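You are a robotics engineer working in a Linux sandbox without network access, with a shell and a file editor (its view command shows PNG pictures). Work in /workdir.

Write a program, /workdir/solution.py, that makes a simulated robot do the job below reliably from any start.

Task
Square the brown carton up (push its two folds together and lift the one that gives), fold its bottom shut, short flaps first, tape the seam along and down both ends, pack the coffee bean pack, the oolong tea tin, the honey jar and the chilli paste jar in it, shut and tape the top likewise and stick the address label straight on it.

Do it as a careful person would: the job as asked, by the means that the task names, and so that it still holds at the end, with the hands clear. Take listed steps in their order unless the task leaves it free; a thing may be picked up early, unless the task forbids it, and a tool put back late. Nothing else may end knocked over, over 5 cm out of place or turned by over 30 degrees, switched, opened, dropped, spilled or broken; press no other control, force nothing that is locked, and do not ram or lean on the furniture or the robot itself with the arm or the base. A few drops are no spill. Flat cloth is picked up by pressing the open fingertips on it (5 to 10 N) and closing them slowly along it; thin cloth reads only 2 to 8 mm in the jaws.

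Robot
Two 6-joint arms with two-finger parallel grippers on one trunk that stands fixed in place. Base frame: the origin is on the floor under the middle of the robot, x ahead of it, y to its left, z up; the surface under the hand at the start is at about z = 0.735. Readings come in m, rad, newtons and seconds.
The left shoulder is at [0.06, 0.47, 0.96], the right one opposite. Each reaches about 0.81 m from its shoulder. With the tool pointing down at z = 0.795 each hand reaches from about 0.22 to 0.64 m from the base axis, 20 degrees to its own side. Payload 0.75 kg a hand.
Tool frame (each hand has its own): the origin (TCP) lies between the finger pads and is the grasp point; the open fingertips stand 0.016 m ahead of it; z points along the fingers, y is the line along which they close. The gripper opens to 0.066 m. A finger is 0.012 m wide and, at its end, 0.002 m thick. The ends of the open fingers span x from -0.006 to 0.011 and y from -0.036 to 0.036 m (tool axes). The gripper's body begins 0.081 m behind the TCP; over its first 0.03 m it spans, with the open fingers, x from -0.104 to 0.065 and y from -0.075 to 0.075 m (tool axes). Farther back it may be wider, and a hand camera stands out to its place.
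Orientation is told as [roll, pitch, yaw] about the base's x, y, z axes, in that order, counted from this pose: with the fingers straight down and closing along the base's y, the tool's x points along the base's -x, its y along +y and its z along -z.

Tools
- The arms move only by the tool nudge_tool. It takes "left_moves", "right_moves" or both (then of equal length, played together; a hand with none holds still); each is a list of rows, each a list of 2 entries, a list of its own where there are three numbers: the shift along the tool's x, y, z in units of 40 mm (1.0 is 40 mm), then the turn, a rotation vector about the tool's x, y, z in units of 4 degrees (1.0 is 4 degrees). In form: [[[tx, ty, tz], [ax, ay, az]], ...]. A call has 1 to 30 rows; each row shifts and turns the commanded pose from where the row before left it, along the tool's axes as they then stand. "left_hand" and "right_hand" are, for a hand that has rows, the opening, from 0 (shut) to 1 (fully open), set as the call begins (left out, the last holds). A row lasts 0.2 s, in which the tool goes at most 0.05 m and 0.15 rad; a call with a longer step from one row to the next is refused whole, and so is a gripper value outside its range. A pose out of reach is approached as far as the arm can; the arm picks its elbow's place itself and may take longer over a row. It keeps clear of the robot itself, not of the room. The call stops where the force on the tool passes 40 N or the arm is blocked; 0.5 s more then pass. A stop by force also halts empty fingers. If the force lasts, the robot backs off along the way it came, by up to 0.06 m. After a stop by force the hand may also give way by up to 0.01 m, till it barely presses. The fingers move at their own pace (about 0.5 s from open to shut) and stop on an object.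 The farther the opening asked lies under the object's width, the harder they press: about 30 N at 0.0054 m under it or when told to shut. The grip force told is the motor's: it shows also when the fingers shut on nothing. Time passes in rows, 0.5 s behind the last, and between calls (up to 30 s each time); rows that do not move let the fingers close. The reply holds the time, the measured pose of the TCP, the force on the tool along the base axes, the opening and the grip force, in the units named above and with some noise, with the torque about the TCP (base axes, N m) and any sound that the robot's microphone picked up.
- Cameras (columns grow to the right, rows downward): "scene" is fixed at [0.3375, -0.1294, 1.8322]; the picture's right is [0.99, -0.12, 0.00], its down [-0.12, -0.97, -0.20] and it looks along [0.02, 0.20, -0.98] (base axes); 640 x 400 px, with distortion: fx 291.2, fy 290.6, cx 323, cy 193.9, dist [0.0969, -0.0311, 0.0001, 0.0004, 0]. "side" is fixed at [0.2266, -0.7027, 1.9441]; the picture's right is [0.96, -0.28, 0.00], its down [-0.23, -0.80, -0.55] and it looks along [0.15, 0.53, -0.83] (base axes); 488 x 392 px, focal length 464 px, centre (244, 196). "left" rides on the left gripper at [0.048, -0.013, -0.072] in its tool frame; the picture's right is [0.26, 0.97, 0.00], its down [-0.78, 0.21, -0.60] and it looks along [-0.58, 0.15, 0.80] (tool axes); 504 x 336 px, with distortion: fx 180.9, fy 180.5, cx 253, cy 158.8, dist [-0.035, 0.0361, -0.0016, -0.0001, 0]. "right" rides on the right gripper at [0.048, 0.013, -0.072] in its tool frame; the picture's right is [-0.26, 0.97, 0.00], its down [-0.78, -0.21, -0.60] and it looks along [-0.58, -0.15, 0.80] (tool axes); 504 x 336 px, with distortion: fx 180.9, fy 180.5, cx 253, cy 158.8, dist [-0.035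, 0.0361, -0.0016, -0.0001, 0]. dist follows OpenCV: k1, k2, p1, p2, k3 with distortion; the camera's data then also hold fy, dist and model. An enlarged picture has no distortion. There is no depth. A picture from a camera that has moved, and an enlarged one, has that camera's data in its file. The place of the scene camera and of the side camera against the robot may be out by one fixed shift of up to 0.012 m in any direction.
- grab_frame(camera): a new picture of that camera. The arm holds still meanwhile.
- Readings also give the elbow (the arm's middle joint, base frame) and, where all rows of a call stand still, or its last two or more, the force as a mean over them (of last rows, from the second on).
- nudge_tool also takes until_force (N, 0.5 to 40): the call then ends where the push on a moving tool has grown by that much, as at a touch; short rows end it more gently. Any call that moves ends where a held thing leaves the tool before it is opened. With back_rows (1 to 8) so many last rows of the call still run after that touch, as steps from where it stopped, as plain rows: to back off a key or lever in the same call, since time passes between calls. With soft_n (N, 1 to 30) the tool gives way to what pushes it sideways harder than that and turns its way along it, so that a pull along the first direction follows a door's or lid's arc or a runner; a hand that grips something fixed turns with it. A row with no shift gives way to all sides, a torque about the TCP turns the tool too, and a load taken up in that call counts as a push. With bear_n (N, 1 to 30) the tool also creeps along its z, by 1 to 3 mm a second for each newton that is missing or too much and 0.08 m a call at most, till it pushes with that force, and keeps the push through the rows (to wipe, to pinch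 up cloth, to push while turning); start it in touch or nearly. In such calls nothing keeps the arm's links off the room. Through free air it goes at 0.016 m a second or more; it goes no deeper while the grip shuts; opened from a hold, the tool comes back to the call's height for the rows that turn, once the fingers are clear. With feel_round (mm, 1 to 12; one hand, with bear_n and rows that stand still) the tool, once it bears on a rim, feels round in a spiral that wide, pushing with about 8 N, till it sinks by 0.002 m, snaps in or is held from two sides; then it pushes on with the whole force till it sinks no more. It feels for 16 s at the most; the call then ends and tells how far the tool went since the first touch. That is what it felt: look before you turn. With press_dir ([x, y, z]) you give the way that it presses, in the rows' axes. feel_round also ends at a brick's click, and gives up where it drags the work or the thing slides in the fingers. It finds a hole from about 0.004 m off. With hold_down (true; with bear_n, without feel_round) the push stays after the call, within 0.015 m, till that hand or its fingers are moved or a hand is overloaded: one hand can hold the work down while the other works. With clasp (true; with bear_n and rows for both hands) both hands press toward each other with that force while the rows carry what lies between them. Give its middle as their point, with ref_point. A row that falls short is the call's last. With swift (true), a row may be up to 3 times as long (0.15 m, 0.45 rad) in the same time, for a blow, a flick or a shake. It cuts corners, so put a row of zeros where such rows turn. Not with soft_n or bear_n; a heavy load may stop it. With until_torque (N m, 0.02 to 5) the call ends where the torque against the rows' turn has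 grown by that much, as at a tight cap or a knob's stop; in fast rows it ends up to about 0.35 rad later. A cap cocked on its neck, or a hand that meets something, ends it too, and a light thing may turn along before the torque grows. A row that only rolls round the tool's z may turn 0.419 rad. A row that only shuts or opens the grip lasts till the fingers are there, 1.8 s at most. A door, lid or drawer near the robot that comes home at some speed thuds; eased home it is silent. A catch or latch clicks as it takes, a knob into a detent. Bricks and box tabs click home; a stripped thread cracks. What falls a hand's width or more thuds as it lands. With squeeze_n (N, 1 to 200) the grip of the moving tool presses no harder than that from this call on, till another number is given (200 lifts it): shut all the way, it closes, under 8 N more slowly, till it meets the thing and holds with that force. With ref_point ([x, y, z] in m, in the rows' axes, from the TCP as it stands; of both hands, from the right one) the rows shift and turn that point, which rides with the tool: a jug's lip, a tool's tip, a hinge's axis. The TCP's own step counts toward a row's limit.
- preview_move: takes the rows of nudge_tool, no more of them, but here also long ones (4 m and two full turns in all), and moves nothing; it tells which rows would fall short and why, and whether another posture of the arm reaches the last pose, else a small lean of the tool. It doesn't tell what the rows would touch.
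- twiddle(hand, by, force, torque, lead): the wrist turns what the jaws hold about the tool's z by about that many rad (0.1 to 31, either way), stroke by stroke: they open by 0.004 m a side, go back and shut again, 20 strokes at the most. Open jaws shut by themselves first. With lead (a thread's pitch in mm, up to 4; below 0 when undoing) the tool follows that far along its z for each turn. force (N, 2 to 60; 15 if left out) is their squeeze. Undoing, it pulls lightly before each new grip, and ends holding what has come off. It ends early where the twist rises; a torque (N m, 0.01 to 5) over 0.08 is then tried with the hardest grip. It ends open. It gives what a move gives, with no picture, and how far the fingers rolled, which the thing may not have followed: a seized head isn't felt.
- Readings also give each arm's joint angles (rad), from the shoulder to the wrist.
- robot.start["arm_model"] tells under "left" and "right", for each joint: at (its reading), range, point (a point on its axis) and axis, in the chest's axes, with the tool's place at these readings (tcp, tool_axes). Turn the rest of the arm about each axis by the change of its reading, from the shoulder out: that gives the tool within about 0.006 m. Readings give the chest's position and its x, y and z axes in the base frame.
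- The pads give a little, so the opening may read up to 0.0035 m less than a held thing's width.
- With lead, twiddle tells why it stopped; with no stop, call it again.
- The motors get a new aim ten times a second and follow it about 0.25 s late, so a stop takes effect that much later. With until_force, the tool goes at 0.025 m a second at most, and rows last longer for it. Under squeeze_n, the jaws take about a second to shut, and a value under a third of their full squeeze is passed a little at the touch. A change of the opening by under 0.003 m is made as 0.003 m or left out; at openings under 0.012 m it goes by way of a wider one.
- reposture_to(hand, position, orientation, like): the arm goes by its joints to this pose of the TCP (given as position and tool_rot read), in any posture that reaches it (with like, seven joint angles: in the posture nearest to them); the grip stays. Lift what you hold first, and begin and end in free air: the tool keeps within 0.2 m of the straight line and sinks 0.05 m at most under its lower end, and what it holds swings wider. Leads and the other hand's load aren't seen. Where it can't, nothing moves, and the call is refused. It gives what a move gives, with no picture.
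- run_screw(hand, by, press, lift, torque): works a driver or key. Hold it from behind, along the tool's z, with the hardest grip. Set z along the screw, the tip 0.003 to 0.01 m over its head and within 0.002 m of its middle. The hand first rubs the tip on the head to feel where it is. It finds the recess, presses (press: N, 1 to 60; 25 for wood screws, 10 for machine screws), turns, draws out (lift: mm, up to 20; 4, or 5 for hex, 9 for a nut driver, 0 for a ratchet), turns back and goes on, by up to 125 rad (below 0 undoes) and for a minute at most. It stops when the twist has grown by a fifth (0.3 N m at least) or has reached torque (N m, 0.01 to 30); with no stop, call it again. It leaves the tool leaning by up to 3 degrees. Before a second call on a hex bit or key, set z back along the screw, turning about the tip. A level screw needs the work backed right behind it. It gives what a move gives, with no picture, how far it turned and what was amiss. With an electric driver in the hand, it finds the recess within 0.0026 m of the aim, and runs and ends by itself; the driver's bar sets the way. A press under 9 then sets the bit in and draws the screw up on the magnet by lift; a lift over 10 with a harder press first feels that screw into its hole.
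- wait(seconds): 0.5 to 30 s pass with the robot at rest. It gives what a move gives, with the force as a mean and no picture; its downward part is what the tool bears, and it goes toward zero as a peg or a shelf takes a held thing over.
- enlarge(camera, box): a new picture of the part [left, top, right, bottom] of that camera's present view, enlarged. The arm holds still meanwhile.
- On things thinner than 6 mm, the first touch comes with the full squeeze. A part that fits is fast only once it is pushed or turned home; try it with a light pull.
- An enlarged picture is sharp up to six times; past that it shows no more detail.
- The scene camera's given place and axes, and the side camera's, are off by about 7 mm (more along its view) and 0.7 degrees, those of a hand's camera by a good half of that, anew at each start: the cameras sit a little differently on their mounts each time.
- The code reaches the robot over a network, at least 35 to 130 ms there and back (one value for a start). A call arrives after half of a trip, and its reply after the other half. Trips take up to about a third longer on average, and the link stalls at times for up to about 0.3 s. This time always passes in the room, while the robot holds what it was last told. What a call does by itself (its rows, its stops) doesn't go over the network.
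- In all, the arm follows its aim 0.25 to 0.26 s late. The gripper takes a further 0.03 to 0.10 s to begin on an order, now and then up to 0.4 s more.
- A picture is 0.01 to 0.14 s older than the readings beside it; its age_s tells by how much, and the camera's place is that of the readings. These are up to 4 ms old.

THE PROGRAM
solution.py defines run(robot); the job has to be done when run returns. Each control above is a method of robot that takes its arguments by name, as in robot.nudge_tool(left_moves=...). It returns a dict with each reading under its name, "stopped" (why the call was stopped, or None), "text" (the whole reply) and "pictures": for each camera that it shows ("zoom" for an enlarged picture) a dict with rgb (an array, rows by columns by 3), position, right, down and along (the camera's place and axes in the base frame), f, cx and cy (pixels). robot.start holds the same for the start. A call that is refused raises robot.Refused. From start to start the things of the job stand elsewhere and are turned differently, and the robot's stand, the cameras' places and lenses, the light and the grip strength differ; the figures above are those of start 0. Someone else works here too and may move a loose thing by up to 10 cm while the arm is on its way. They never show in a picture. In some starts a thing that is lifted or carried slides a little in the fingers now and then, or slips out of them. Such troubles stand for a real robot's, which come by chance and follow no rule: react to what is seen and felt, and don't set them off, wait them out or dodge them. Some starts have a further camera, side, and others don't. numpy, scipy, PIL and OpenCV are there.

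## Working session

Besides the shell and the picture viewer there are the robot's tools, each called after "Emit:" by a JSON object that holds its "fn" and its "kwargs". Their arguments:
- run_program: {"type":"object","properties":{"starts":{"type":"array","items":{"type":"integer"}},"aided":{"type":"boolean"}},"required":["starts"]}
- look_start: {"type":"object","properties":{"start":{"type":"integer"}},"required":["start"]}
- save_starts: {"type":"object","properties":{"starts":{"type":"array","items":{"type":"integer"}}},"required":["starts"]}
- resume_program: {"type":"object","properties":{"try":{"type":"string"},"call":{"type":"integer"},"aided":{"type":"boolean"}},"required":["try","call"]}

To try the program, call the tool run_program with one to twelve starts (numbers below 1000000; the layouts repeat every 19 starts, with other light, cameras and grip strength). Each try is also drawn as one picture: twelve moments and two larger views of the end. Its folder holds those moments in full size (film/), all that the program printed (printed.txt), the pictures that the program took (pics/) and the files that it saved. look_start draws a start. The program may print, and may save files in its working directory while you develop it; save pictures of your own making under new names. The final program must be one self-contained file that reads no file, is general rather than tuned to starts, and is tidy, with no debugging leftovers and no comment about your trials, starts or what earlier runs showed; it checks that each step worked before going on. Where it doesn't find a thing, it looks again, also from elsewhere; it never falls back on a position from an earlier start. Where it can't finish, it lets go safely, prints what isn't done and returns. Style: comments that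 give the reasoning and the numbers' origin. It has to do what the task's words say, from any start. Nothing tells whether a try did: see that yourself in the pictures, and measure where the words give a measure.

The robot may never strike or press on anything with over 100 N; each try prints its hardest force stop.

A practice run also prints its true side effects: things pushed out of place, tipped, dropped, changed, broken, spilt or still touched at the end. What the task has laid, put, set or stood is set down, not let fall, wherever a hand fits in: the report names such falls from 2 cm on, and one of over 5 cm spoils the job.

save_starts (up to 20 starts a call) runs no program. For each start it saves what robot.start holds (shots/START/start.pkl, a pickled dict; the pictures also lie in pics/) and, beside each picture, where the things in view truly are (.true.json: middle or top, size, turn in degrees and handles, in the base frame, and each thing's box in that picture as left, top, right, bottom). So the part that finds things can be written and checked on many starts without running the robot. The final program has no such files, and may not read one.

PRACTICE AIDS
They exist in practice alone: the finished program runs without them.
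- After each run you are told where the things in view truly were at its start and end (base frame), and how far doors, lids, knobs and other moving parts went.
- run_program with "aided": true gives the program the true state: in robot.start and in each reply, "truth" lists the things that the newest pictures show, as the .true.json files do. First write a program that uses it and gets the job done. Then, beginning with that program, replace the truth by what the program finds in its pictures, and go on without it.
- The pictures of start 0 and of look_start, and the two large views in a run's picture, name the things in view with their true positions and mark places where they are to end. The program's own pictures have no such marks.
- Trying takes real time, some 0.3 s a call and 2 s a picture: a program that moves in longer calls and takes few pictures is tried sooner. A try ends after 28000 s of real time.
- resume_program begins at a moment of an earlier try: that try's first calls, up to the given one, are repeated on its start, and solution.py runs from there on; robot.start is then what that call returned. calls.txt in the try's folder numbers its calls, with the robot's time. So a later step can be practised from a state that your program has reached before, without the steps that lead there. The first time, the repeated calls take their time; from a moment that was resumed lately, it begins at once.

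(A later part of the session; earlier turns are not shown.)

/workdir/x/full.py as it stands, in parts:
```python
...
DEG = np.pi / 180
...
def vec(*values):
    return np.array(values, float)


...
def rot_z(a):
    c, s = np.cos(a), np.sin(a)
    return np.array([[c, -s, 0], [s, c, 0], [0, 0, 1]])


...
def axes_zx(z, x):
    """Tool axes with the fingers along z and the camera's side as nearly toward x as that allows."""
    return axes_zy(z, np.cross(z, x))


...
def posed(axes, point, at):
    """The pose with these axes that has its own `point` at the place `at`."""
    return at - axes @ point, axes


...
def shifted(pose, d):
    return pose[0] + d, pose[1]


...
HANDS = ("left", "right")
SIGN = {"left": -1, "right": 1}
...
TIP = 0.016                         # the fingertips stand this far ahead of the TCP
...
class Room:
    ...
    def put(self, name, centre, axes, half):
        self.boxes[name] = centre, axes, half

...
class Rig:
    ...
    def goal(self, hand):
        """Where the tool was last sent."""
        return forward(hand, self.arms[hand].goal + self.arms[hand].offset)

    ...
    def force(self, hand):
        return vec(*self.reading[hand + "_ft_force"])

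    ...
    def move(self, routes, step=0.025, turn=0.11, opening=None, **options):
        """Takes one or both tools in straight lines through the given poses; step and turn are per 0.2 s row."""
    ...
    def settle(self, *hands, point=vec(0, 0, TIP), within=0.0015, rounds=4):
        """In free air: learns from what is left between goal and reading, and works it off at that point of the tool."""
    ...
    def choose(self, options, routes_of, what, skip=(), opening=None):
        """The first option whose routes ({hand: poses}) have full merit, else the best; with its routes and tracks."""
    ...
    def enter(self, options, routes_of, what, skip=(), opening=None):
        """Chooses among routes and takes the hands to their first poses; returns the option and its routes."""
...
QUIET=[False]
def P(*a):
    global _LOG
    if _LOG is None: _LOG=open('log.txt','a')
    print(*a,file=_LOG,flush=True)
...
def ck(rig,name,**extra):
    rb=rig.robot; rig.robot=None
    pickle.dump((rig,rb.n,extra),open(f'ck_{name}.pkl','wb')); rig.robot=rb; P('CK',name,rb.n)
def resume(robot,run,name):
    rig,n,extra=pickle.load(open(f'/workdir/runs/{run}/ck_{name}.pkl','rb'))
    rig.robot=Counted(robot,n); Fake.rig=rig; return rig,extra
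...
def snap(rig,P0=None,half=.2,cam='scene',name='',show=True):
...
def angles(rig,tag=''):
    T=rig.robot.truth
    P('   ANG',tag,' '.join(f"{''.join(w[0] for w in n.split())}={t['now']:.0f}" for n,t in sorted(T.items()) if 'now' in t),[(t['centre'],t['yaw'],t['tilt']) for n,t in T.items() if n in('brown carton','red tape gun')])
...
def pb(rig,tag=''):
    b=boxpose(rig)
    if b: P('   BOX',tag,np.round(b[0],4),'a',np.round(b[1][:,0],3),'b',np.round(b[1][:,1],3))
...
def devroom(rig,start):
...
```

```bash
cd /workdir && cat src/a_math.py && cat src/b_rig.py
```

```text
import cv2
import numpy as np
from scipy.optimize import least_squares
from scipy.spatial.transform import Rotation

# ------------------------------------------------------------------ geometry
# A pose is a pair (position, rotation matrix); the matrix's columns are the frame's axes in the base frame.

X, Y, Z = np.eye(3)
DEG = np.pi / 180
TABLE = 0.735                       # height of the table top, as the task gives it
DOWN = np.diag([-1.0, 1.0, -1.0])   # the tool's axes at roll = pitch = yaw = 0


class Trouble(Exception):
    """A step cannot go on; the text says why."""


def vec(*values):
    return np.array(values, float)


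def norm(v):
    return float(np.linalg.norm(v))


def unit(v):
    return np.asarray(v, float) / norm(v)


def rot_x(a):
    c, s = np.cos(a), np.sin(a)
    return np.array([[1, 0, 0], [0, c, -s], [0, s, c]])


def rot_y(a):
    c, s = np.cos(a), np.sin(a)
    return np.array([[c, 0, s], [0, 1, 0], [-s, 0, c]])


def rot_z(a):
    c, s = np.cos(a), np.sin(a)
    return np.array([[c, -s, 0], [s, c, 0], [0, 0, 1]])


def rot(v):
    """Rotation matrix of a rotation vector."""
    return cv2.Rodrigues(np.asarray(v, float))[0]


def rotvec(m):
    return Rotation.from_matrix(m).as_rotvec()


def wrap(a, period=2 * np.pi):
    return (a + period / 2) % period - period / 2


def heading(v):
    return float(np.arctan2(v[1], v[0]))


def axes_zy(z, y):
    """Tool axes with the fingers along z and closing as nearly along y as that allows."""
    z = unit(z)
    y = unit(y - z * (y @ z))
    return np.c_[np.cross(y, z), y, z]


def axes_zx(z, x):
    """Tool axes with the fingers along z and the camera's side as nearly toward x as that allows."""
    return axes_zy(z, np.cross(z, x))


def compose(a, b):
    return a[0] + a[1] @ b[0], a[1] @ b[1]


def place(pose, point):
    """Where a point that is given in a pose's frame lies."""
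    return pose[0] + pose[1] @ point


def posed(axes, point, at):
    """The pose with these axes that has its own `point` at the place `at`."""
    return at - axes @ point, axes


def invert(a):
    return -a[1].T @ a[0], a[1].T


def between(a, b, t):
    return a[0] + (b[0] - a[0]) * t, a[1] @ rot(rotvec(a[1].T @ b[1]) * t)


def shifted(pose, d):
    return pose[0] + d, pose[1]


# ---------------------------------------------------------------- kinematics
# Link lengths, shoulder places and joint ranges are those of robot.start["arm_model"]. Its third joint is fixed and
# left out, and the left arm's yaw and roll joints count the other way round.

HANDS = ("left", "right")
SIGN = {"left": -1, "right": 1}
SHOULDER = {"left": vec(0.06, 0.47, 0.96), "right": vec(0.06, -0.47, 0.96)}
UPPER_ARM, UPPER_ARM_CRANK = np.hypot(0.3, 0.06), np.arctan2(0.06, 0.3)
FOREARM, WRIST_TO_TCP = 0.3, 0.2
JOINT_LOW = vec(-3.054, -1.815, 0.035, -3.054, -1.832, -3.054)
JOINT_HIGH = vec(3.054, 1.221, 3.106, 3.054, 2.199, 3.054)
FLANGE = np.array([[0, 0, 1.0], [0, 1, 0], [-1, 0, 0]])
TIP = 0.016                         # the fingertips stand this far ahead of the TCP


def other_hand(hand):
    return "right" if hand == "left" else "left"


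def links(hand, q):
    """Elbow, wrist centre and tool pose at the joint angles q."""
    s = SIGN[hand]
    base = rot_z(s * q[0])
    elbow = SHOULDER[hand] + base @ vec(np.sin(q[1] + UPPER_ARM_CRANK), 0, np.cos(q[1] + UPPER_ARM_CRANK)) * UPPER_ARM
    fore = base @ rot_y(q[1] + q[2] - np.pi / 2)
    wrist = elbow + fore[:, 0] * FOREARM
    tool = fore @ rot_x(s * q[3]) @ rot_y(q[4]) @ rot_x(s * q[5]) @ FLANGE
    return elbow, wrist, (wrist + tool[:, 2] * WRIST_TO_TCP, tool)


def forward(hand, q):
    return links(hand, q)[2]


def postures(hand, pose):
    """The two elbow-up sets of joint angles that give the pose (wrist bent either way); none if out of reach."""
    s = SIGN[hand]
    w = pose[0] - pose[1][:, 2] * WRIST_TO_TCP - SHOULDER[hand]
    d = norm(w)
    if not 0.05 < d < UPPER_ARM + FOREARM - 1e-4:
        return []
    yaw = heading(w)
    lift = np.arctan2(np.hypot(w[0], w[1]), w[2]) - np.arccos((UPPER_ARM**2 + d * d - FOREARM**2) / (2 * UPPER_ARM * d))
    bend = np.pi - np.arccos((UPPER_ARM**2 + FOREARM**2 - d * d) / (2 * UPPER_ARM * FOREARM))
    m = (rot_z(yaw) @ rot_y(lift + bend - np.pi / 2)).T @ pose[1] @ FLANGE.T
    return [vec(s * yaw, lift - UPPER_ARM_CRANK, bend + UPPER_ARM_CRANK, s * np.arctan2(k * m[1, 0], -k * m[2, 0]),
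                k * np.arccos(np.clip(m[0, 0], -1, 1)), s * np.arctan2(k * m[0, 1], k * m[0, 2])) for k in (1, -1)]


def slack(q):
    """How far (rad) a posture is from the joints' ends, the stretched elbow and the straight (singular) wrist."""
    return float(min((q - JOINT_LOW).min(), (JOINT_HIGH - q).min(), q[2] - 0.36, abs(q[4]) - 0.1))


# -------------------------------------------------------------------- motion

# The soft joints come to rest short of their command: by their friction, against the way they last moved, and by
# their sag. Both are added to the command beforehand. The figures are command minus reading in free moves; at the
# shoulder they grow with the lever (m) on which the arm's weight hangs.
FRICTION = vec(0.15, 0.5, 0.4, 0.1, 0.2, 0.1) * DEG
SAG = vec(0, 0, 0.2, 0, 0, 0) * DEG
FRICTION_PER_LEVER = vec(0, 1.4, 0, 0, 0, 0) * DEG
SAG_PER_LEVER = vec(0, 2.2, 0, 0, 0, 0) * DEG
MAX_OPENING = 0.066


# For planning, a hand is a set of balls [x, y, z, radius] in tool axes, after the task's figures and the hand cameras'
# pictures: one finger (counted from its pad), then the rail, the two camera housings, the motor and the wrist.
FINGER_BALLS = np.array([[0, 0.002, 0.012, 0.005], [0, 0.004, 0, 0.008], [0, 0.009, -0.02, 0.014],
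                         [0, 0.014, -0.045, 0.02], [0, 0.016, -0.065, 0.022]])
HAND_BALLS = np.array([[0, y, -0.088, 0.026] for y in (-0.054, -0.018, 0.018, 0.054)] + [
    [0.05, 0, -0.08, 0.022], [-0.045, 0, -0.115, 0.025], [-0.082, 0, -0.125, 0.032],
    [0, 0, -0.125, 0.04], [0, 0, -0.165, 0.036], [0, 0, -0.2, 0.04]])
NO_BALLS = np.zeros((0, 4))


def balls_at(pose, balls):
    return np.c_[pose[0] + balls[:, :3] @ pose[1].T, balls[:, 3]]


def ball_gap(a, b):
    return float((np.linalg.norm(a[:, None, :3] - b[None, :, :3], axis=2) - a[:, None, 3] - b[None, :, 3]).min())


class Room:
    """The things to keep clear of, as boxes (pose, half sizes) by name."""

    def __init__(self):
        self.boxes = {}
        self.put("table", vec(0.6, 0, TABLE - 0.2), np.eye(3), vec(0.8, 1.5, 0.2))
        self.put("platform", vec(-0.08, 0, 0.8), np.eye(3), vec(0.25, 0.7, 0.08))       # the plate that bears the arms
        self.put("mast", vec(-0.2, 0, 1.2), np.eye(3), vec(0.1, 0.2, 0.5))

    def put(self, name, centre, axes, half):
        self.boxes[name] = centre, axes, half

    def gaps(self, balls, skip=()):
        """For balls of any array shape: the distance of each from the nearest box."""
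        out = np.inf
        for name, (centre, axes, half) in self.boxes.items():
            if name not in skip:
                d = np.abs((balls[..., :3] - centre) @ axes) - half
                out = np.minimum(out, np.linalg.norm(np.maximum(d, 0), axis=-1) + np.minimum(d.max(-1), 0))
        return out - balls[..., 3]


class Arm:
    """What is known of one arm. True joint angles are the readings plus `offset`."""

    def __init__(self, hand, reading):
        self.hand = hand
        self.offset = np.zeros(6)
        self.mount = np.zeros(6)        # shift and turn of the hand camera on its mount, in tool axes
        self.trim = np.zeros((6, 2))    # for each joint: the bias and the friction that it shows beyond the figures
        self.doubt = np.tile(np.diag([0.4 * DEG, 0.15 * DEG]) ** 2, (6, 1, 1))     # and their covariance
        self.load = NO_BALLS            # what the hand carries
        self.restart(reading)

    def restart(self, reading):
        """At the start and after a stop the robot's commanded pose is the measured one."""
        self.goal = reading             # the joint readings that are aimed at
        self.command = forward(self.hand, reading)      # copy of the robot's commanded pose, from which its rows count
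        self.way = np.zeros(6)          # -1..1 for each joint: the side of its friction that it leans on
        self.doubt[:, 0, 0] += (0.3 * DEG) ** 2

    def aim(self, q):
        """Makes q the goal and returns the pose to command for it."""
        self.way = np.clip(self.way + np.clip((q - self.goal) / (0.06 * DEG), -1, 1), -1, 1)
        self.doubt[:, 0, 0] += (0.07 * DEG) ** 2 * np.abs(q - self.goal).max() / DEG / 3
        self.goal = q
        elbow, wrist, (tcp, _) = links(self.hand, q)
        lever = (0.5 * elbow + 0.5 * wrist + 0.25 * tcp - 1.25 * SHOULDER[self.hand]) @ rot_z(SIGN[self.hand] * q[0])[:, 0]
        friction = FRICTION + FRICTION_PER_LEVER * lever + self.trim[:, 1]
        return forward(self.hand, q + friction * self.way - SAG - SAG_PER_LEVER * lever + self.trim[:, 0])

    def learn(self, reading, before):
        """A Kalman step on the trim, from the joints that were sliding in a free move or fell short of their goal."""
        for j, miss in enumerate(np.clip(self.goal - reading, -1.5 * DEG, 1.5 * DEG)):
            way = self.way[j]
            if abs(way) == 1 and (miss * way > 0 or (reading[j] - before[j]) * way > 0.2 * DEG):
                seen = self.doubt[j] @ vec(1, way)
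                gain = seen / (seen @ vec(1, way) + (0.12 * DEG) ** 2)
                self.trim[j] += gain * miss
                self.doubt[j] += np.diag([(0.08 * DEG) ** 2, 0]) - np.outer(gain, seen)

    def solve(self, pose, near):
        """Joint readings for a true pose, in the posture nearest to `near`; None if there is none."""
        found = [q - self.offset for q in postures(self.hand, pose)]
        return min(found, key=lambda q: np.abs(q - near).sum()) if found else None

    def track(self, poses, start):
        """Joint readings along closely spaced poses; None where the arm cannot follow them without a jump."""
        out = []
        for pose in poses:
            q = self.solve(pose, start)
            if q is None or slack(q) < 0.04 or np.abs(q - start).max() > 0.7:
                return None
            out.append(q)
            start = q
        return out

    def balls(self, q, opening):
        """Hand, load and forearm at the joint readings q."""
        elbow, wrist, tool = links(self.hand, q + self.offset)
        finger = FINGER_BALLS + vec(0, opening / 2, 0, 0)
        forearm = [[*(wrist + (elbow - wrist) * t), 0.04] for t in (0.2, 0.4, 0.6, 0.8, 1.0)]
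        return np.r_[balls_at(tool, np.r_[finger, finger * vec(1, -1, 1, 1), HAND_BALLS, self.load]), forearm]


class Rig:
    """Moves both arms in true coordinates and keeps the newest readings."""

    def __init__(self, robot):
        self.robot = robot
        self.room = Room()
        self.reading = robot.start
        self.arms = {hand: Arm(hand, self.joints(hand)) for hand in HANDS}
        self.before = {hand: self.joints(hand) for hand in HANDS}      # the joints before the last call

    def joints(self, hand):
        """The joint readings, made to agree with the TCP's position, which is read five times as finely."""
        q = np.delete(vec(*self.reading[hand + "_joint angles"]), 2)
        near = [p for p in postures(hand, (vec(*self.reading[hand + "_position"]), forward(hand, q)[1]))
                if np.abs(p - q).max() < 2 * DEG]
        return near[0] if near else q

    def pose(self, hand):
        """Where the tool truly is."""
        return forward(hand, self.joints(hand) + self.arms[hand].offset)

    def goal(self, hand):
        """Where the tool was last sent."""
        return forward(hand, self.arms[hand].goal + self.arms[hand].offset)

    def width(self, hand):
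        return self.reading[hand + "_width"]

    def force(self, hand):
        return vec(*self.reading[hand + "_ft_force"])

    def send(self, commands, opening=None, **options):
        """Plays commanded poses as rows, 30 to a call. Returns False if the robot stopped or fell short."""
        count = len(next(iter(commands.values())))
        for first in range(0, count, 30):
            call = dict(options)
            for hand, poses in commands.items():
                arm, rows = self.arms[hand], []
                for pose in poses[first:first + 30]:
                    shift, turn = compose(invert(arm.command), pose)
                    rows.append([(shift / 0.04).tolist(), (rotvec(turn) / (4 * DEG)).tolist()])
                    arm.command = pose
                call[hand + "_moves"] = rows
                if opening and hand in opening:
                    call[hand + "_hand"] = float(np.clip(opening[hand] / MAX_OPENING, 0, 1))
            self.before.update({hand: self.joints(hand) for hand in commands})
            self.reading = self.robot.nudge_tool(**call)
            log_move(self, commands)  # DEV
            if self.reading["stopped"] or "out of reach" in self.reading["text"]:
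                for hand in commands:
                    self.arms[hand].restart(self.joints(hand))
                return False
        return True

    def follow(self, tracks, opening=None, **options):
        """Plays tracks of joint readings."""
        return self.send({hand: [self.arms[hand].aim(q) for q in track] for hand, track in tracks.items()},
                         opening, **options)

    def sample(self, routes, step, turn, starts=None):
        """Cuts routes (lists of poses, equally long for both hands) into steps that the hands take together."""
        out = {hand: [starts[hand] if starts else self.goal(hand)] for hand in routes}
        for i in range(len(next(iter(routes.values())))):
            legs = {hand: (out[hand][-1], route[i]) for hand, route in routes.items()}
            n = int(np.ceil(max(max(norm(b[0] - a[0]) / step, norm(rotvec(a[1].T @ b[1])) / turn, 0.5)
                                for a, b in legs.values())))
            for hand, (a, b) in legs.items():
                out[hand] += [between(a, b, (k + 1) / n) for k in range(n)]
        return {hand: poses[1:] for hand, poses in out.items()}

    def plan(self, hand, route, step=0.03, turn=0.15):
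        """The track of joint readings along a route, in the wrist posture that leaves the most slack; or None."""
        arm = self.arms[hand]
        poses = route[:1] + self.sample({hand: route[1:]}, step, turn, {hand: route[0]})[hand]
        tracks = [arm.track(poses, q - arm.offset) for q in postures(hand, route[0])]
        return max((t for t in tracks if t), key=lambda t: min(map(slack, t)), default=None)

    def move(self, routes, step=0.025, turn=0.11, opening=None, **options):
        """Takes one or both tools in straight lines through the given poses; step and turn are per 0.2 s row."""
        routes = {hand: route if isinstance(route, list) else [route] for hand, route in routes.items()}
        tracks = {}
        for hand, poses in self.sample(routes, step, turn).items():
            tracks[hand] = self.arms[hand].track(poses, self.arms[hand].goal)
            if tracks[hand] is None:
                raise Trouble(f"the {hand} arm cannot reach along the way it needs")
        return self.follow(tracks, opening, **options)

    def settle(self, *hands, point=vec(0, 0, TIP), within=0.0015, rounds=4):
        """In free air: learns from what is left between goal and reading, and works it off at that point of the tool."""
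        for left in range(rounds, -1, -1):
            tracks = {}
            for hand in hands:
                arm, q = self.arms[hand], self.joints(hand)
                arm.learn(q, self.before[hand])
                self.before[hand] = q
                if left and np.any(np.abs(place(self.pose(hand), point) - place(self.goal(hand), point)) > within):
                    miss = arm.goal - q
                    arm.way = np.where(np.abs(miss) > 0.07 * DEG, np.sign(miss), 0.5 * arm.way)
                    tracks[hand] = [arm.goal] * 2
            if not tracks or not self.follow(tracks):
                return
            hands = tuple(tracks)

    def grip(self, opening, rows=3, **options):
        """Sets the openings (m) while the arms stand still."""
        return self.send({hand: [self.arms[hand].command] * rows for hand in opening}, opening, **options)

    def swing(self, hand, q):
        """Goes by the joints to the joint readings q; for large turns and changes of posture in free air."""
        arm = self.arms[hand]
        arm.way = np.sign(q - arm.goal)
        arm.command = arm.aim(q)
        self.before[hand] = self.joints(hand)
        self.reading = self.robot.reposture_to(
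            hand=hand, position=arm.command[0].tolist(), like=np.insert(q, 2, 0.0).tolist(),
            orientation=Rotation.from_matrix(arm.command[1] @ DOWN).as_euler("xyz").tolist())
        log_move(self, [hand])  # DEV

    # ------------------------------------------------------------ planning

    def gaps(self, hand, track, skip=(), opening=None):
        """For each posture of a track: how far the arm is from the room's things and, unless skipped, the other arm."""
        opening = self.width(hand) if opening is None else opening
        balls = np.array([self.arms[hand].balls(q, opening) for q in track])
        gaps = self.room.gaps(balls, skip).min(axis=1)
        other = other_hand(hand)
        if other not in skip:
            there = self.arms[other].balls(self.arms[other].goal, self.width(other))
            gaps = np.minimum(gaps, [ball_gap(b, there) for b in balls])
        return gaps

    def merit(self, hand, route, skip=(), opening=None):
        """(merit, track) of a route. 1 is 0.3 rad of slack and 15 mm of room or more; under 0 it does not work."""
        track = self.plan(hand, route)
        if track is None:
            return -9.0, None
        return min(min(map(slack, track)) / 0.3, self.gaps(hand, track, skip, opening).min() / 0.015, 1.0), track

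    def choose(self, options, routes_of, what, skip=(), opening=None):
        """The first option whose routes ({hand: poses}) have full merit, else the best; with its routes and tracks."""
        best = 0.0, None
        for option in options:
            routes, tracks, worst = routes_of(option), {}, 1.0
            for hand, route in routes.items():
                if worst > best[0]:
                    merit, tracks[hand] = self.merit(hand, route, tuple(skip) + tuple(routes), opening)
                    worst = min(worst, merit)
            if worst > best[0]:
                best = worst, (option, routes, tracks)
            if worst == 1.0:
                break
        log_choice(what, best)  # DEV
        if best[1] is None:
            raise Trouble(f"there is no room or reach to {what}")
        return best[1]

    def travel(self, hand, q, skip=()):
        """Takes a hand through free air to the joint readings q: straight if it can, else by the joints and round."""
        arm = self.arms[hand]
        start, end = self.goal(hand), forward(hand, q + arm.offset)
        ends = self.gaps(hand, [arm.goal, q], skip)

        def margin(track):
            # 30 mm of room are wanted, less near an end that has less itself.
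            at = np.array([forward(hand, p + arm.offset)[0] for p in track])
            wanted = np.minimum(0.03, np.minimum(ends[0] + 0.3 * np.linalg.norm(at - start[0], axis=1),
                                                 ends[1] + 0.3 * np.linalg.norm(at - end[0], axis=1)))
            return (self.gaps(hand, track, skip) - wanted).min()

        line = arm.track(self.sample({hand: [end]}, 0.035, 0.12)[hand], arm.goal)
        if line and np.abs(line[-1] - q).max() < 0.01 and min(map(slack, line)) > min(0.2, slack(q), slack(arm.goal)) - 0.02 \
                and margin(line) > -0.004:
            self.follow({hand: line})
            return
        best = -0.02, None
        for stops in self.detours(hand, q):
            legs = zip([arm.goal] + stops, stops)
            value = margin([p for a, b in legs for p in np.linspace(a, b, int(np.abs(b - a).max() / 0.07) + 2)])
            if value > best[0]:
                best = value, stops
            if value > -0.004:
                break
        if best[1] is None:
            raise Trouble(f"the {hand} arm finds no free way")
        for stop in best[1]:
            self.swing(hand, stop)

    def detours(self, hand, q):
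        """Lists of stops that end at q, the short ones first: none, then over the start, over the end and over both."""
        arm = self.arms[hand]

        def over(p):
            pose = forward(hand, p + arm.offset)
            home = unit((SHOULDER[hand] - pose[0]) * vec(1, 1, 0))
            found = [arm.solve(shifted(pose, Z * up + home * back), p)
                     for up, back in ((0.08, 0), (0.08, 0.08), (0.16, 0.05), (0.16, 0.15), (0.25, 0.15), (0.04, 0.2))]
            return [f for f in found if f is not None and slack(f) > 0.04]

        first, last = over(arm.goal), over(q)
        ways = [[q]] + [[p, q] for p in first + last] + [[a, b, q] for a in first for b in last]
        return sorted(ways, key=lambda way: len(way) + np.abs(np.diff([arm.goal] + way, axis=0))[:, :3].sum())

    def enter(self, options, routes_of, what, skip=(), opening=None):
        """Chooses among routes and takes the hands to their first poses; returns the option and its routes."""
        option, routes, tracks = self.choose(options, routes_of, what, skip, opening)
        if opening is not None and any(abs(self.width(hand) - opening) > 0.004 for hand in routes):
            self.grip({hand: opening for hand in routes}, rows=1)
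        for hand, track in tracks.items():
            self.travel(hand, track[0])
        return option, routes
```

```bash
cd /workdir && cat x/devtools.py && cat e1.py && cat build.py L dry
```

```text
# appended after the sources in dev builds
import pickle,json,os,time,sys
np.set_printoptions(precision=4,suppress=True,linewidth=190)
_LOG=None
QUIET=[False]
def P(*a):
    global _LOG
    if _LOG is None: _LOG=open('log.txt','a')
    print(*a,file=_LOG,flush=True)
def log_move(rig,hands):
    r=rig.reading
    extra=[l for l in r['text'].split('\n') if not l.startswith(('time','left_','right_','chest','left joints','right joints')) and l]
    if QUIET[0] and not extra: return
    for h in hands:
        (p,R),(gp,gR)=rig.pose(h),rig.goal(h)
        P(f"#{rig.robot.n} t={r['time']} {h[0]} {np.round(gp,3)} e{np.round((p-gp)*1000).astype(int)} r{np.round(rotvec(R@gR.T)/DEG,1)} F{rig.force(h)} w{r[h+'_width']} {r[h+'_finger_force']} q{np.round(rig.joints(h),2)}")
    if extra: P('   !!',extra)
class Counted:
    def __init__(s,robot,n=0): s._r=robot; s.n=n; s.start=robot.start; s.Refused=robot.Refused; s.truth={}; s._t(robot.start)
    def _t(s,r):
        if r.get('truth'): s.truth={t['name'].replace('brown carton ',''):t for t in r['truth']}
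    def __getattr__(s,k):
        f=getattr(s._r,k)
        def g(**kw):
            s.n+=1; r=f(**kw); s._t(r); return r
        return g
def ck(rig,name,**extra):
    rb=rig.robot; rig.robot=None
    pickle.dump((rig,rb.n,extra),open(f'ck_{name}.pkl','wb')); rig.robot=rb; P('CK',name,rb.n)
def resume(robot,run,name):
    rig,n,extra=pickle.load(open(f'/workdir/runs/{run}/ck_{name}.pkl','rb'))
    rig.robot=Counted(robot,n); Fake.rig=rig; return rig,extra
_shot=[0]
def snap(rig,P0=None,half=.2,cam='scene',name='',show=True):
    if not hasattr(rig,'cam0'): rig.cam0={}
    if cam not in HANDS and cam not in rig.cam0:
        v=rig.robot.start['pictures'].get(cam) or rig.robot.grab_frame(camera=cam)['pictures'][cam]
        rig.cam0[cam]={a:(b if a!='rgb' else b.shape) for a,b in v.items()}
    if cam in HANDS: z=rig.robot.grab_frame(camera=cam)['pictures'][cam]
    else:
        p=rig.cam0[cam]; d=P0-p['position']; H,W=p['rgb'][:2]
        u,v=p['cx']+p['f']*(d@p['right'])/(d@p['along']),p['cy']+p['f']*(d@p['down'])/(d@p['along']); r=half*p['f']/(d@p['along']); rw=r*W/H
        z=rig.robot.enlarge(camera=cam,box=[int(max(0,u-rw)),int(max(0,v-r)),int(min(W,u+rw)),int(min(H,v+r))])['pictures']['zoom']
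    f=f's{_shot[0]:02d}_{name}'; _shot[0]+=1
    cv2.imwrite(f+'.png',z['rgb'][:,:,::-1]); json.dump({k:(v.tolist() if hasattr(v,'tolist') else v) for k,v in z.items() if k!='rgb'},open(f+'.json','w'))
    if show: angles(rig,f)
    return z
def angles(rig,tag=''):
    T=rig.robot.truth
    P('   ANG',tag,' '.join(f"{''.join(w[0] for w in n.split())}={t['now']:.0f}" for n,t in sorted(T.items()) if 'now' in t),[(t['centre'],t['yaw'],t['tilt']) for n,t in T.items() if n in('brown carton','red tape gun')])
def wall(rig):
    T=rig.robot.truth
    for n in ('left wall','right wall'):
        if n in T: return T[n]['now']
    return 180-T['back wall']['now'] if 'back wall' in T else None
def boxpose(rig):
    "true centre and axes (a along seam to the right wall, c front->back wall, b toward top flaps) from visible parts"
    T=rig.robot.truth
    loc={'brown carton':(0,0,-.0768),'back wall':(0,0,.0768),'left wall':(-.1118,0,0),'right wall':(.1118,0,0)}
    for e,s in(('bottom',-1),('top',1)):
        for n,p in(('front',(0,s*.051,-.0768)),('back',(0,s*.051,.0768)),('left',(-.1118,s*.046,0)),('right',(.1118,s*.046,0))): loc[f'{n} {e} flap']=p
    A=np.array([loc[n] for n in loc if n in T]);B=np.array([T[n]['pivot' if 'flap' in n else 'centre'] for n in loc if n in T])
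    if len(A)<3: return None
    R=Rotation.align_vectors(B-B.mean(0),A-A.mean(0))[0].as_matrix()
    return B.mean(0)-R@A.mean(0),R
def pb(rig,tag=''):
    b=boxpose(rig)
    if b: P('   BOX',tag,np.round(b[0],4),'a',np.round(b[1][:,0],3),'b',np.round(b[1][:,1],3))
def devrig(robot,start):
    rig=Rig(Counted(robot)); x=pickle.load(open(f'/workdir/x/off{start}.pkl','rb'))
    rig.arms['left'].offset,rig.arms['left'].mount,rig.arms['right'].offset,rig.arms['right'].mount=x[6:12],x[12:18],x[18:24],x[24:30]
    rig.scene_error=x[:6]
    return rig
class Fake:
    "kinematic stand-in for dry runs of experiments"
    Refused=type('Refused',(Exception,),{})
    def __init__(s,start):
        s.start=pickle.load(open(f'/workdir/shots/{start}/start.pkl','rb')); tr={}
        import glob
        for f in glob.glob(f'/workdir/shots/{start}/pics/*.true.json'):
            d=json.load(open(f))
            for t in (d if isinstance(d,list) else d.get('things',d)): tr[t['name']]=t
        s.start['truth']=list(tr.values()); s.r=dict(s.start); s.r['text']=''; s.r['stopped']=None; s.rig=None; s.rows=0
    def _go(s,**kw):
        r=dict(s.r)
        for h in HANDS: r[h+'_joint angles']=np.insert(Fake.rig.arms[h].goal,2,0); r[h+'_position']=forward(h,Fake.rig.arms[h].goal)[0]
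        s.rows+=max(len(kw.get('left_moves',[])),len(kw.get('right_moves',[])))
        for k in ('left_moves','right_moves'):
            for a,b in kw.get(k,[]):
                if norm(a)*.04>.05 or norm(b)*4*DEG>.15: print('ROW TOO LONG',k,a,b)
        return r
    nudge_tool=reposture_to=wait=_go
    def grab_frame(s,camera): return dict(pictures={camera:s.start['pictures'].get(camera,s.start['pictures']['scene'])})
    def enlarge(s,camera,box): return dict(pictures={'zoom':s.start['pictures']['scene']})
_init=Rig.__init__
def _init2(s,*a): _init(s,*a); Fake.rig=s
Rig.__init__=_init2
_track=Arm.track
def _track2(s,poses,start):
    out=_track(s,poses,start)
    if out is None and os.environ.get('DRY') and sys._getframe(1).f_code.co_name=='move':
        for i,p in enumerate(poses):
            q=s.solve(p,start)
            if q is None or slack(q)<.04 or np.abs(q-start).max()>.7: print('TRACK FAIL',s.hand,i,len(poses),p[0],'z',p[1][:,2],'q',q,'from',start); break
            start=q
    return out
Arm.track=_track2
def log_choice(what,best): P('   CHOICE',what,round(best[0],2),best[1] and best[1][0])
def devroom(rig,start):
    "room from the true start state"
    import glob
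    tr={}
    for f in glob.glob(f'/workdir/shots/{start}/pics/*.true.json'):
        d=json.load(open(f))
        for t in (d if isinstance(d,list) else d.get('things',d)): tr[t['name']]=t
    tr.update({n:t for n,t in rig.robot.truth.items() if 'size' in t})
    rig.room=Room()
    for n,t in tr.items():
        if 'size' in t and 'centre' in t and 'carton' not in n and 'address' not in n: rig.room.put(n,vec(*t['centre']),rot_z(t['yaw']*DEG),vec(*t['size'])/2)
    rig.room.put('card',vec(tr['label feeder']['centre'][0]+.3,0,.87),np.eye(3),vec(.1,.4,.135))
    for a in rig.arms.values():
        if not hasattr(a,'load'): a.load=NO_BALLS
    return tr
import full
SIDES=(('left',-1),('right',1))
def run(robot):
    rig,ex=resume(robot,'037_start7','there'); QUIET[0]=True; devroom(rig,7)
    E=vec(.439,.047,.862); e1=-Y
    rig.grip({h:.02 for h in HANDS}); rig.move({h:shifted(rig.goal(h),Z*.06) for h in HANDS})
    rig.room.put('carton',E,np.eye(3),vec(.08,.115,.127))
    def push(s,a,r=.055,al=60):
        hinge=E+e1*s*.11+Z*.046; u=Z*np.cos(a*DEG)-e1*s*np.sin(a*DEG); n=Z*np.sin(a*DEG)+e1*s*np.cos(a*DEG)
        z=-s*e1*np.cos(al*DEG)-Z*np.sin(al*DEG)
        return posed(axes_zx(z,-(s*e1-Z)),vec(0,0,TIP),hinge+u*r+n*.007)
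    def both(*w): return {h:[push(s,*k) for k in w] for h,s in SIDES}
    rig.enter([0],lambda o:both((-25,.06,45),(90,.055,55),(137,.04,78)),'fold',skip=('carton',),opening=0); rig.settle(*HANDS)
    def show(t): angles(rig,t); P('      ',rig.force('left'),rig.force('right'))
    rig.move(both((0,.055,45),(30,.055,45),(60,.055,50),(90,.055,55)),step=.008); show(90)
    rig.move(both((60,.055,50),(30,.055,45)),step=.008); snap(rig,E,cam='side')
    rig.move(both((60,.055,50),(90,.055,60),(110,.05,70)),step=.008); show(110)
    rig.move(both((125,.045,75)),step=.006); show(125); rig.move(both((137,.04,78)),step=.006); show(137); snap(rig,E,cam='side')
    rig.move(both((110,.05,70),(90,.055,60),(50,.06,50)),step=.008); snap(rig,E,cam='side'); pb(rig); ck(rig,'short')
#!/usr/bin/env python3
"""build.py            -> final solution.py (no DEV lines)
   build.py exp.py     -> x/full.py (sources+devtools) and solution.py = experiment importing it"""
import sys,glob,re
src=''.join(open(f).read() for f in sorted(glob.glob('/workdir/src/*.py')))
open('/workdir/x/full.py','w').write(src+'\n'+open('/workdir/x/devtools.py').read())
if len(sys.argv)>1:
    if sys.argv[1]!='-': open('/workdir/solution.py','w').write("import sys; sys.path.insert(0,'/workdir/x')\nfrom full import *\n"+open(sys.argv[1]).read())
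else:
    open('/workdir/solution.py','w').write(''.join(l for l in src.splitlines(True) if not l.rstrip().endswith('# DEV')))
#!/bin/bash
# L [cols] [width] : show log of the newest run and montage its snaps to v/m.png
d=${D:-$(ls -d /workdir/runs/* | tail -1)}; echo $d; grep -E "${G:-.}" $d/log.txt | tail -${N:-60} | cut -c1-${C:-210}; tail -4 $d/printed.txt | cut -c1-300
rm -f /workdir/v/m.png; ls $d/s[0-9]*.png >/dev/null 2>&1 && python3 /workdir/mont.py /workdir/v/m.png ${1:-3} ${2:-480} $d/s[0-9]*.png
#!/bin/bash
# dry START : kinematic dry run of solution.py
mkdir -p /tmp/dry; cd /tmp/dry; rm -f *; DRY=1 python3 -c "
import runpy,sys; sys.path.insert(0,'/workdir/x'); import full
f=full.Fake($1); runpy.run_path('/workdir/solution.py')['run'](f); print('dry ok, rows',f.rows)" 2>&1 | tail -${2:-4}
```

```bash
cd /workdir && cat x/e_t1.py && cat x/e_gun.py && ls runs/038_start7 runs/038_start7/film && cat shots/7/pics/000_scene.true.json | head -c 3000
```

```text
import full
SIDES=(('left',-1),('right',1))
def pin(s,g,back=0,e=-1,c=.022,k=1):
    z=-e*Y*np.cos(g*DEG)-Z*np.sin(g*DEG)
    return vec(s*.1118,e*.097,c)-z*back,axes_zy(z,-k*X)
def run(robot):
    rig,ex=resume(robot,'027_start7','square'); devroom(rig,7)
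    C=vec(.4035,.013,.8135); e1=rot_z(-89*DEG)@X; R0=np.c_[e1,np.cross(Z,e1),Z]
    rig.room.put('carton',C,R0,vec(.12,.127,.079))
    def box(a,at,R=R0): return at,rot(-R[:,0]*a*DEG)@R
    def route(g,back,*w,**k): return {h:[compose(b,pin(s,g,back,**k)) for b in w] for h,s in SIDES}
    E=vec(.32,.013,.862)
    path=[box(*k) for k in((0,C),(0,C+Z*.04),(15,C+Z*.08),(30,C+Z*.1),(45,C+Z*.1-X*.02),(60,C+Z*.1-X*.045),(75,C+Z*.09-X*.065),(90,E+Z*.015))]
    rig.enter([0],lambda o:{h:route(27,.07,path[0])[h]+route(27,0,*path)[h] for h in HANDS},'pinch',skip=('carton','platform'),opening=.035); rig.settle(*HANDS); pb(rig,'entered')
    rig.move(route(27,0,path[0]),step=.012); rig.settle(*HANDS); rig.grip({h:0 for h in HANDS}); pb(rig,'pinched')
    rig.move(route(27,0,*path[1:]),step=.015,turn=.08); pb(rig,'air')
    if not os.environ.get('DRY') and boxpose(rig)[0][2]<.86: return
    rig.move(route(27,0,box(90,E)),step=.005); pb(rig,'down')
    rig.grip({h:.025 for h in HANDS}); rig.move(route(0,0,box(90,E),c=0)); rig.move(route(-20,0,box(90,E),c=0)); rig.settle(*HANDS); pb(rig,'regrip'); angles(rig)
    rig.grip({h:0 for h in HANDS})
    E2=vec(.45,.05,.862); R1=np.c_[-Y,X,Z]
    rig.move(route(-20,0,box(90,E+Z*.012),box(90,E2+Z*.012,R1),c=0),step=.015); rig.settle(*HANDS); rig.move(route(-20,0,box(90,E2,R1),c=0),step=.005)
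    pb(rig,'there'); snap(rig,E2,cam='side')
    B=box(90,E2,R1); ck(rig,'there',B=B)
    # fold pinched short flaps outwards, to find the range
    def fold(s,a,g=-20):
        H=vec(s*.11,-.046,0); R=rot_z(-s*a*DEG); p,A=pin(s,g,c=0)
        return compose(B,(H+R@(p-H),R@A))
    for a in (-30,-55): rig.move({h:[fold(s,a+20),fold(s,a+10),fold(s,a)] for h,s in SIDES},step=.008); angles(rig,a); P(rig.force('left'),rig.force('right'))
    rig.move({h:[fold(s,-45),fold(s,-35)] for h,s in SIDES},step=.008); rig.grip({h:.06 for h in HANDS}); angles(rig,'open'); snap(rig,E2,cam='side')
import full
def run(robot):
    rig=devrig(robot,7)
    g=rig.robot.truth['red tape gun']; Rg=rot_z(g['yaw']*DEG); G=(vec(*g['centre'])-Rg@vec(-.036,-.0095,0),Rg)
    grasp=(vec(-.085,-.026,.008),DOWN)
    def gun(): 
        g=rig.robot.truth['red tape gun']; p=compose(rig.pose('right'),invert(grasp))
        P('   GUN',g['centre'],g['yaw'],g['tilt'],g['foot_top_z'],g.get('handles'),'pred',place(p,vec(-.036,-.0095,0)),place(p,vec(-.128,-.026,0)),'T',rig.reading['right_ft_torque'])
    H=compose(G,grasp)
    rig.swing('right',rig.arms['right'].solve(shifted(H,Z*.1),rig.arms['right'].goal)); rig.settle('right')
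    rig.move({'right':shifted(H,Z*.03)},opening={'right':.05}); rig.settle('right'); rig.move({'right':H},step=.01); rig.settle('right'); gun()
    rig.grip({'right':0},rows=5); gun(); ck(rig,'gun',G=G)
    rig.move({'right':shifted(H,Z*.02)},step=.006); snap(rig,G[0],.2,'side'); gun()
    rig.move({'right':shifted(H,Z*.2)},step=.015); rig.settle('right'); snap(rig,G[0]+Z*.2,.2,'side'); gun()
    rig.move({'right':shifted(H,Z*.23)},step=.015); rig.move({'right':shifted(H,Z*.2)},step=.015)
    ROL=vec(.1055,-.0612,0)
    def gp(at,hd,lean):
        t=rot_z(hd*DEG)@X; u=-Z*np.cos(lean*DEG)-t*np.sin(lean*DEG); w=np.cross(Z,t)
        return compose(posed(np.c_[u,np.cross(w,u),w],ROL,at),grasp)
    A=vec(.46,-.06,TABLE+.15)
    rig.move({'right':[gp(A,145,0)]},step=.015,turn=.08); rig.settle('right'); snap(rig,A+Z*.1,.2,'side'); gun(); snap(rig,cam='right'); snap(rig,A+Z*.1,.2)
    ck(rig,'up',G=G)
runs/038_start7:
calls.txt
ck_short.pkl
film
film.png
log.txt
pics
printed.txt
s00_.json
s00_.png
s01_.json
s01_.png
s02_.json
s02_.png
solution.py

runs/038_start7/film:
00_54s.png
01_61s.png
02_66s.png
03_74s.png
04_79s.png
05_86s.png
06_91s.png
07_96s.png
08_101s.png
09_107s.png
10_113s.png
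11_117s.png
{"time_s": 0.0, "things": [{"name": "brown carton", "centre": [0.361, 0.13, 0.737], "size": [0.22, 0.101, 0.004], "yaw": -91.0, "tilt": 0, "foot_top_z": [0.735, 0.738]}, {"name": "coffee bean pack", "centre": [0.369, 0.528, 0.779], "size": [0.052, 0.036, 0.078], "yaw": -28.0, "tilt": 0, "foot_top_z": [0.74, 0.818], "box": [106, 178, 142, 202]}, {"name": "brown carton inside", "top": [0.316, 0.131, 0.813], "size": [0.208, 0.138], "yaw": -91.0}, {"name": "oolong tea tin", "centre": [0.449, 0.486, 0.776], "size": [0.05, 0.05, 0.072], "yaw": -28.0, "tilt": 0, "foot_top_z": [0.74, 0.812], "box": [138, 146, 166, 176]}, {"name": "honey jar", "centre": [0.327, 0.449, 0.771], "size": [0.048, 0.048, 0.062], "yaw": -28.0, "tilt": 0, "foot_top_z": [0.74, 0.802], "box": [137, 194, 165, 220]}, {"name": "chilli paste jar", "centre": [0.406, 0.406, 0.765], "size": [0.052, 0.052, 0.05], "yaw": -28.0, "tilt": 0, "foot_top_z": [0.74, 0.79], "box": [164, 169, 191, 195]}, {"name": "address label", "centre": [0.394, -0.356, 0.81], "size": [0.076, 0.114, 0.0], "yaw": -90.0, "tilt": 0, "foot_top_z": [0.809, 0.811], "box": [464, 201, 499, 251]}, {"name": "label feeder", "centre": [0.42, -0.356, 0.772], "size": [0.12, 0.118, 0.075], "yaw": -90.0, "tilt": 0, "foot_top_z": [0.735, 0.81], "box": [448, 190, 508, 245]}, {"name": "red tape gun", "centre": [0.419, -0.195, 0.764], "size": [0.307, 0.125, 0.058], "yaw": 4.0, "tilt": 0, "foot_top_z": [0.735, 0.793], "handles": [[0.327, -0.218, 0.764]], "box": [384, 155, 438, 274]}, {"name": "flat produce tray", "centre": [0.388, 0.467, 0.742], "size": [0.18, 0.19, 0.014], "yaw": -28.0, "tilt": 0, "foot_top_z": [0.735, 0.749], "box": [105, 147, 204, 233]}, {"name": "brown carton left bottom flap", "centre": [0.276, 0.166, 0.743], "handles": [[0.246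, 0.143, 0.744]], "moves": "turns", "axis": [-0.02, -1.0, 0.03], "pivot": [0.315, 0.166, 0.743], "now": 0.0, "shut_open": [90.0, 0.0], "box": [227, 227, 291, 266]}, {"name": "brown carton left wall", "centre": [0.361, 0.165, 0.743], "moves": "turns", "axis": [-1.0, 0.02, 0.0], "pivot": [0.36, 0.09, 0.744], "now": 2.0, "shut_open": [90.0, 0.0], "box": [234, 193, 299, 237]}, {"name": "brown carton front bottom flap", "centre": [0.272, 0.131, 0.737], "handles": [[0.243, 0.168, 0.737]], "moves": "turns", "axis": [0.02, 1.0, 0.0], "pivot": [0.31, 0.131, 0.737], "now": 0.0, "shut_open": [90.0, 0.0], "box": [227, 238, 312, 274]}]}
```

View /workdir/runs/038_start7/film.png

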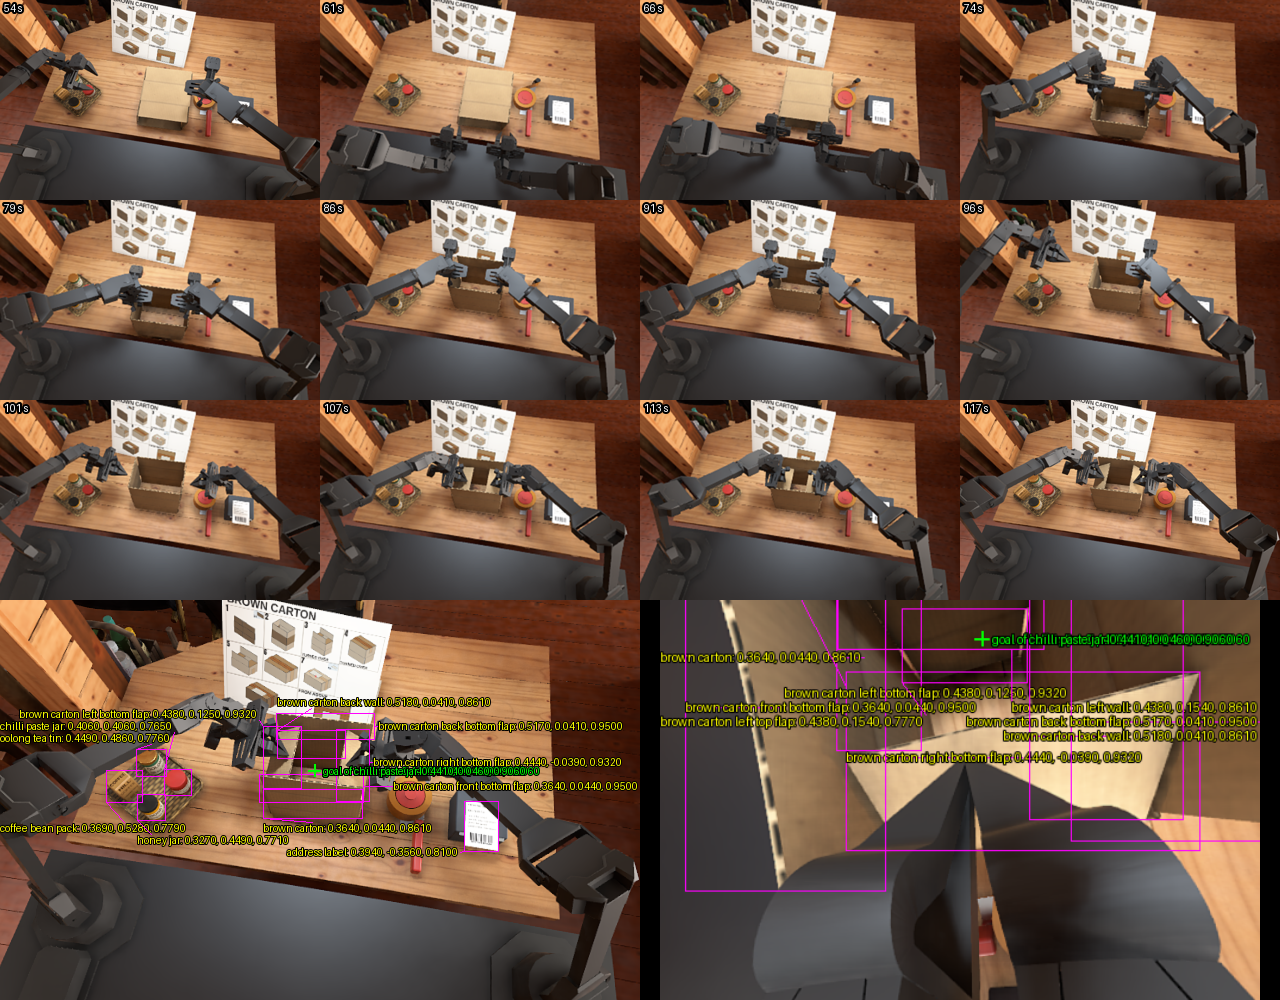

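View /workdir/start0/pics/000_side.png

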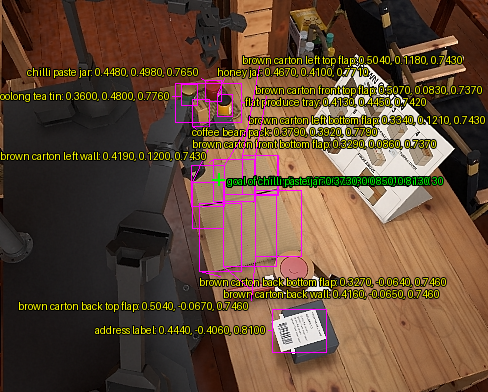

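```bash
cd /workdir && cp e1.py x/e_short.py && cat > e1.py <<'EOF'
import full
def run(robot):
    rig,ex=resume(robot,'038_start7','short'); QUIET[0]=True; devroom(rig,7)
    E=vec(.441,.043,.861)
    rig.move({h:shifted(rig.goal(h),Z*.06+Y*.04*-SIGN[h]) for h in HANDS})
    rig.room.put('carton',E,np.eye(3),vec(.08,.115,.127))
    def push(s,a,hd,el,r=.06,k=1):
        hinge=E+X*s*.075+Z*.051; u=Z*np.cos(a*DEG)-X*s*np.sin(a*DEG); n=Z*np.sin(a*DEG)+X*s*np.cos(a*DEG)
        z=rot_z(hd*DEG)@X*np.cos(el*DEG)-Z*np.sin(el*DEG)
        return posed(axes_zx(z,-k*Z),vec(0,0,TIP),hinge+u*r+n*.007)
    def both(*w): return {'left':[push(-1,a,-50,45,r) for a,r in w],'right':[push(1,a,85,35,r) for a,r in w]}
    rig.enter([0],lambda o:both((-15,.11),(-15,.06),(45,.055),(90,.05)),'fold',skip=('carton',),opening=0); rig.settle(*HANDS)
    def show(t): angles(rig,t); P('      ',rig.force('left'),rig.force('right'))
    rig.move(both((-15,.06)),step=.012); rig.settle(*HANDS); show(-15)
    for a in (5,15,30,45,60,75,90):
        ok=rig.move(both((a-7,.06-a/9000),(a,.06-a/9000)),step=.005); show(a)
        if a in(30,60,90): snap(rig,E,cam='side')
        if not ok: return
    pb(rig); ck(rig,'long')
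    rig.move(both((70,.05),(50,.055),(20,.055)),step=.008); snap(rig,E,cam='side')
EOF
./build.py e1.py && ./dry 7 && cat /tmp/dry/log.txt | grep CHOICE
```

```text
                             ~~~~~~~~~~~^^^^^^^^^^^^^^^^^^^^^^^^^^^^^^^^^^^^^^^^^
  File "/workdir/x/full.py", line 423, in choose
    raise Trouble(f"there is no room or reach to {what}")
full.Trouble: there is no room or reach to fold
   CHOICE fold 0.0 None
```

```bash
cd /workdir && python3 - <<'EOF'
import re
s=open('e1.py').read()
s=s.replace("""    def both(*w): return {'left':[push(-1,a,-50,45,r) for a,r in w],'right':[push(1,a,85,35,r) for a,r in w]}
""","""    W=((-15,.11),(-15,.06),(45,.055),(90,.05))
    ol=rig.choose([(hd,el) for el in(45,55,35,65) for hd in (-50,-40,-60,-70)],lambda o:{'left':[push(-1,a,*o,r) for a,r in W]},'l',skip=('carton','right'))[0]
    orr=rig.choose([(hd,el) for hd in (85,75,65,55) for el in(45,35,25)],lambda o:{'right':[push(1,a,*o,r) for a,r in W]},'r',skip=('carton','left'))[0]
    def both(*w): return {'left':[push(-1,a,*ol,r) for a,r in w],'right':[push(1,a,*orr,r) for a,r in w]}
""")
open('e1.py','w').write(s)
EOF
./build.py e1.py && ./dry 7 ; cat /tmp/dry/log.txt | grep CHOICE
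```

```text
dry ok, rows 47
   CHOICE l 1.0 (-70, 45)
   CHOICE r 1.0 (75, 35)
   CHOICE fold 1.0 0
```

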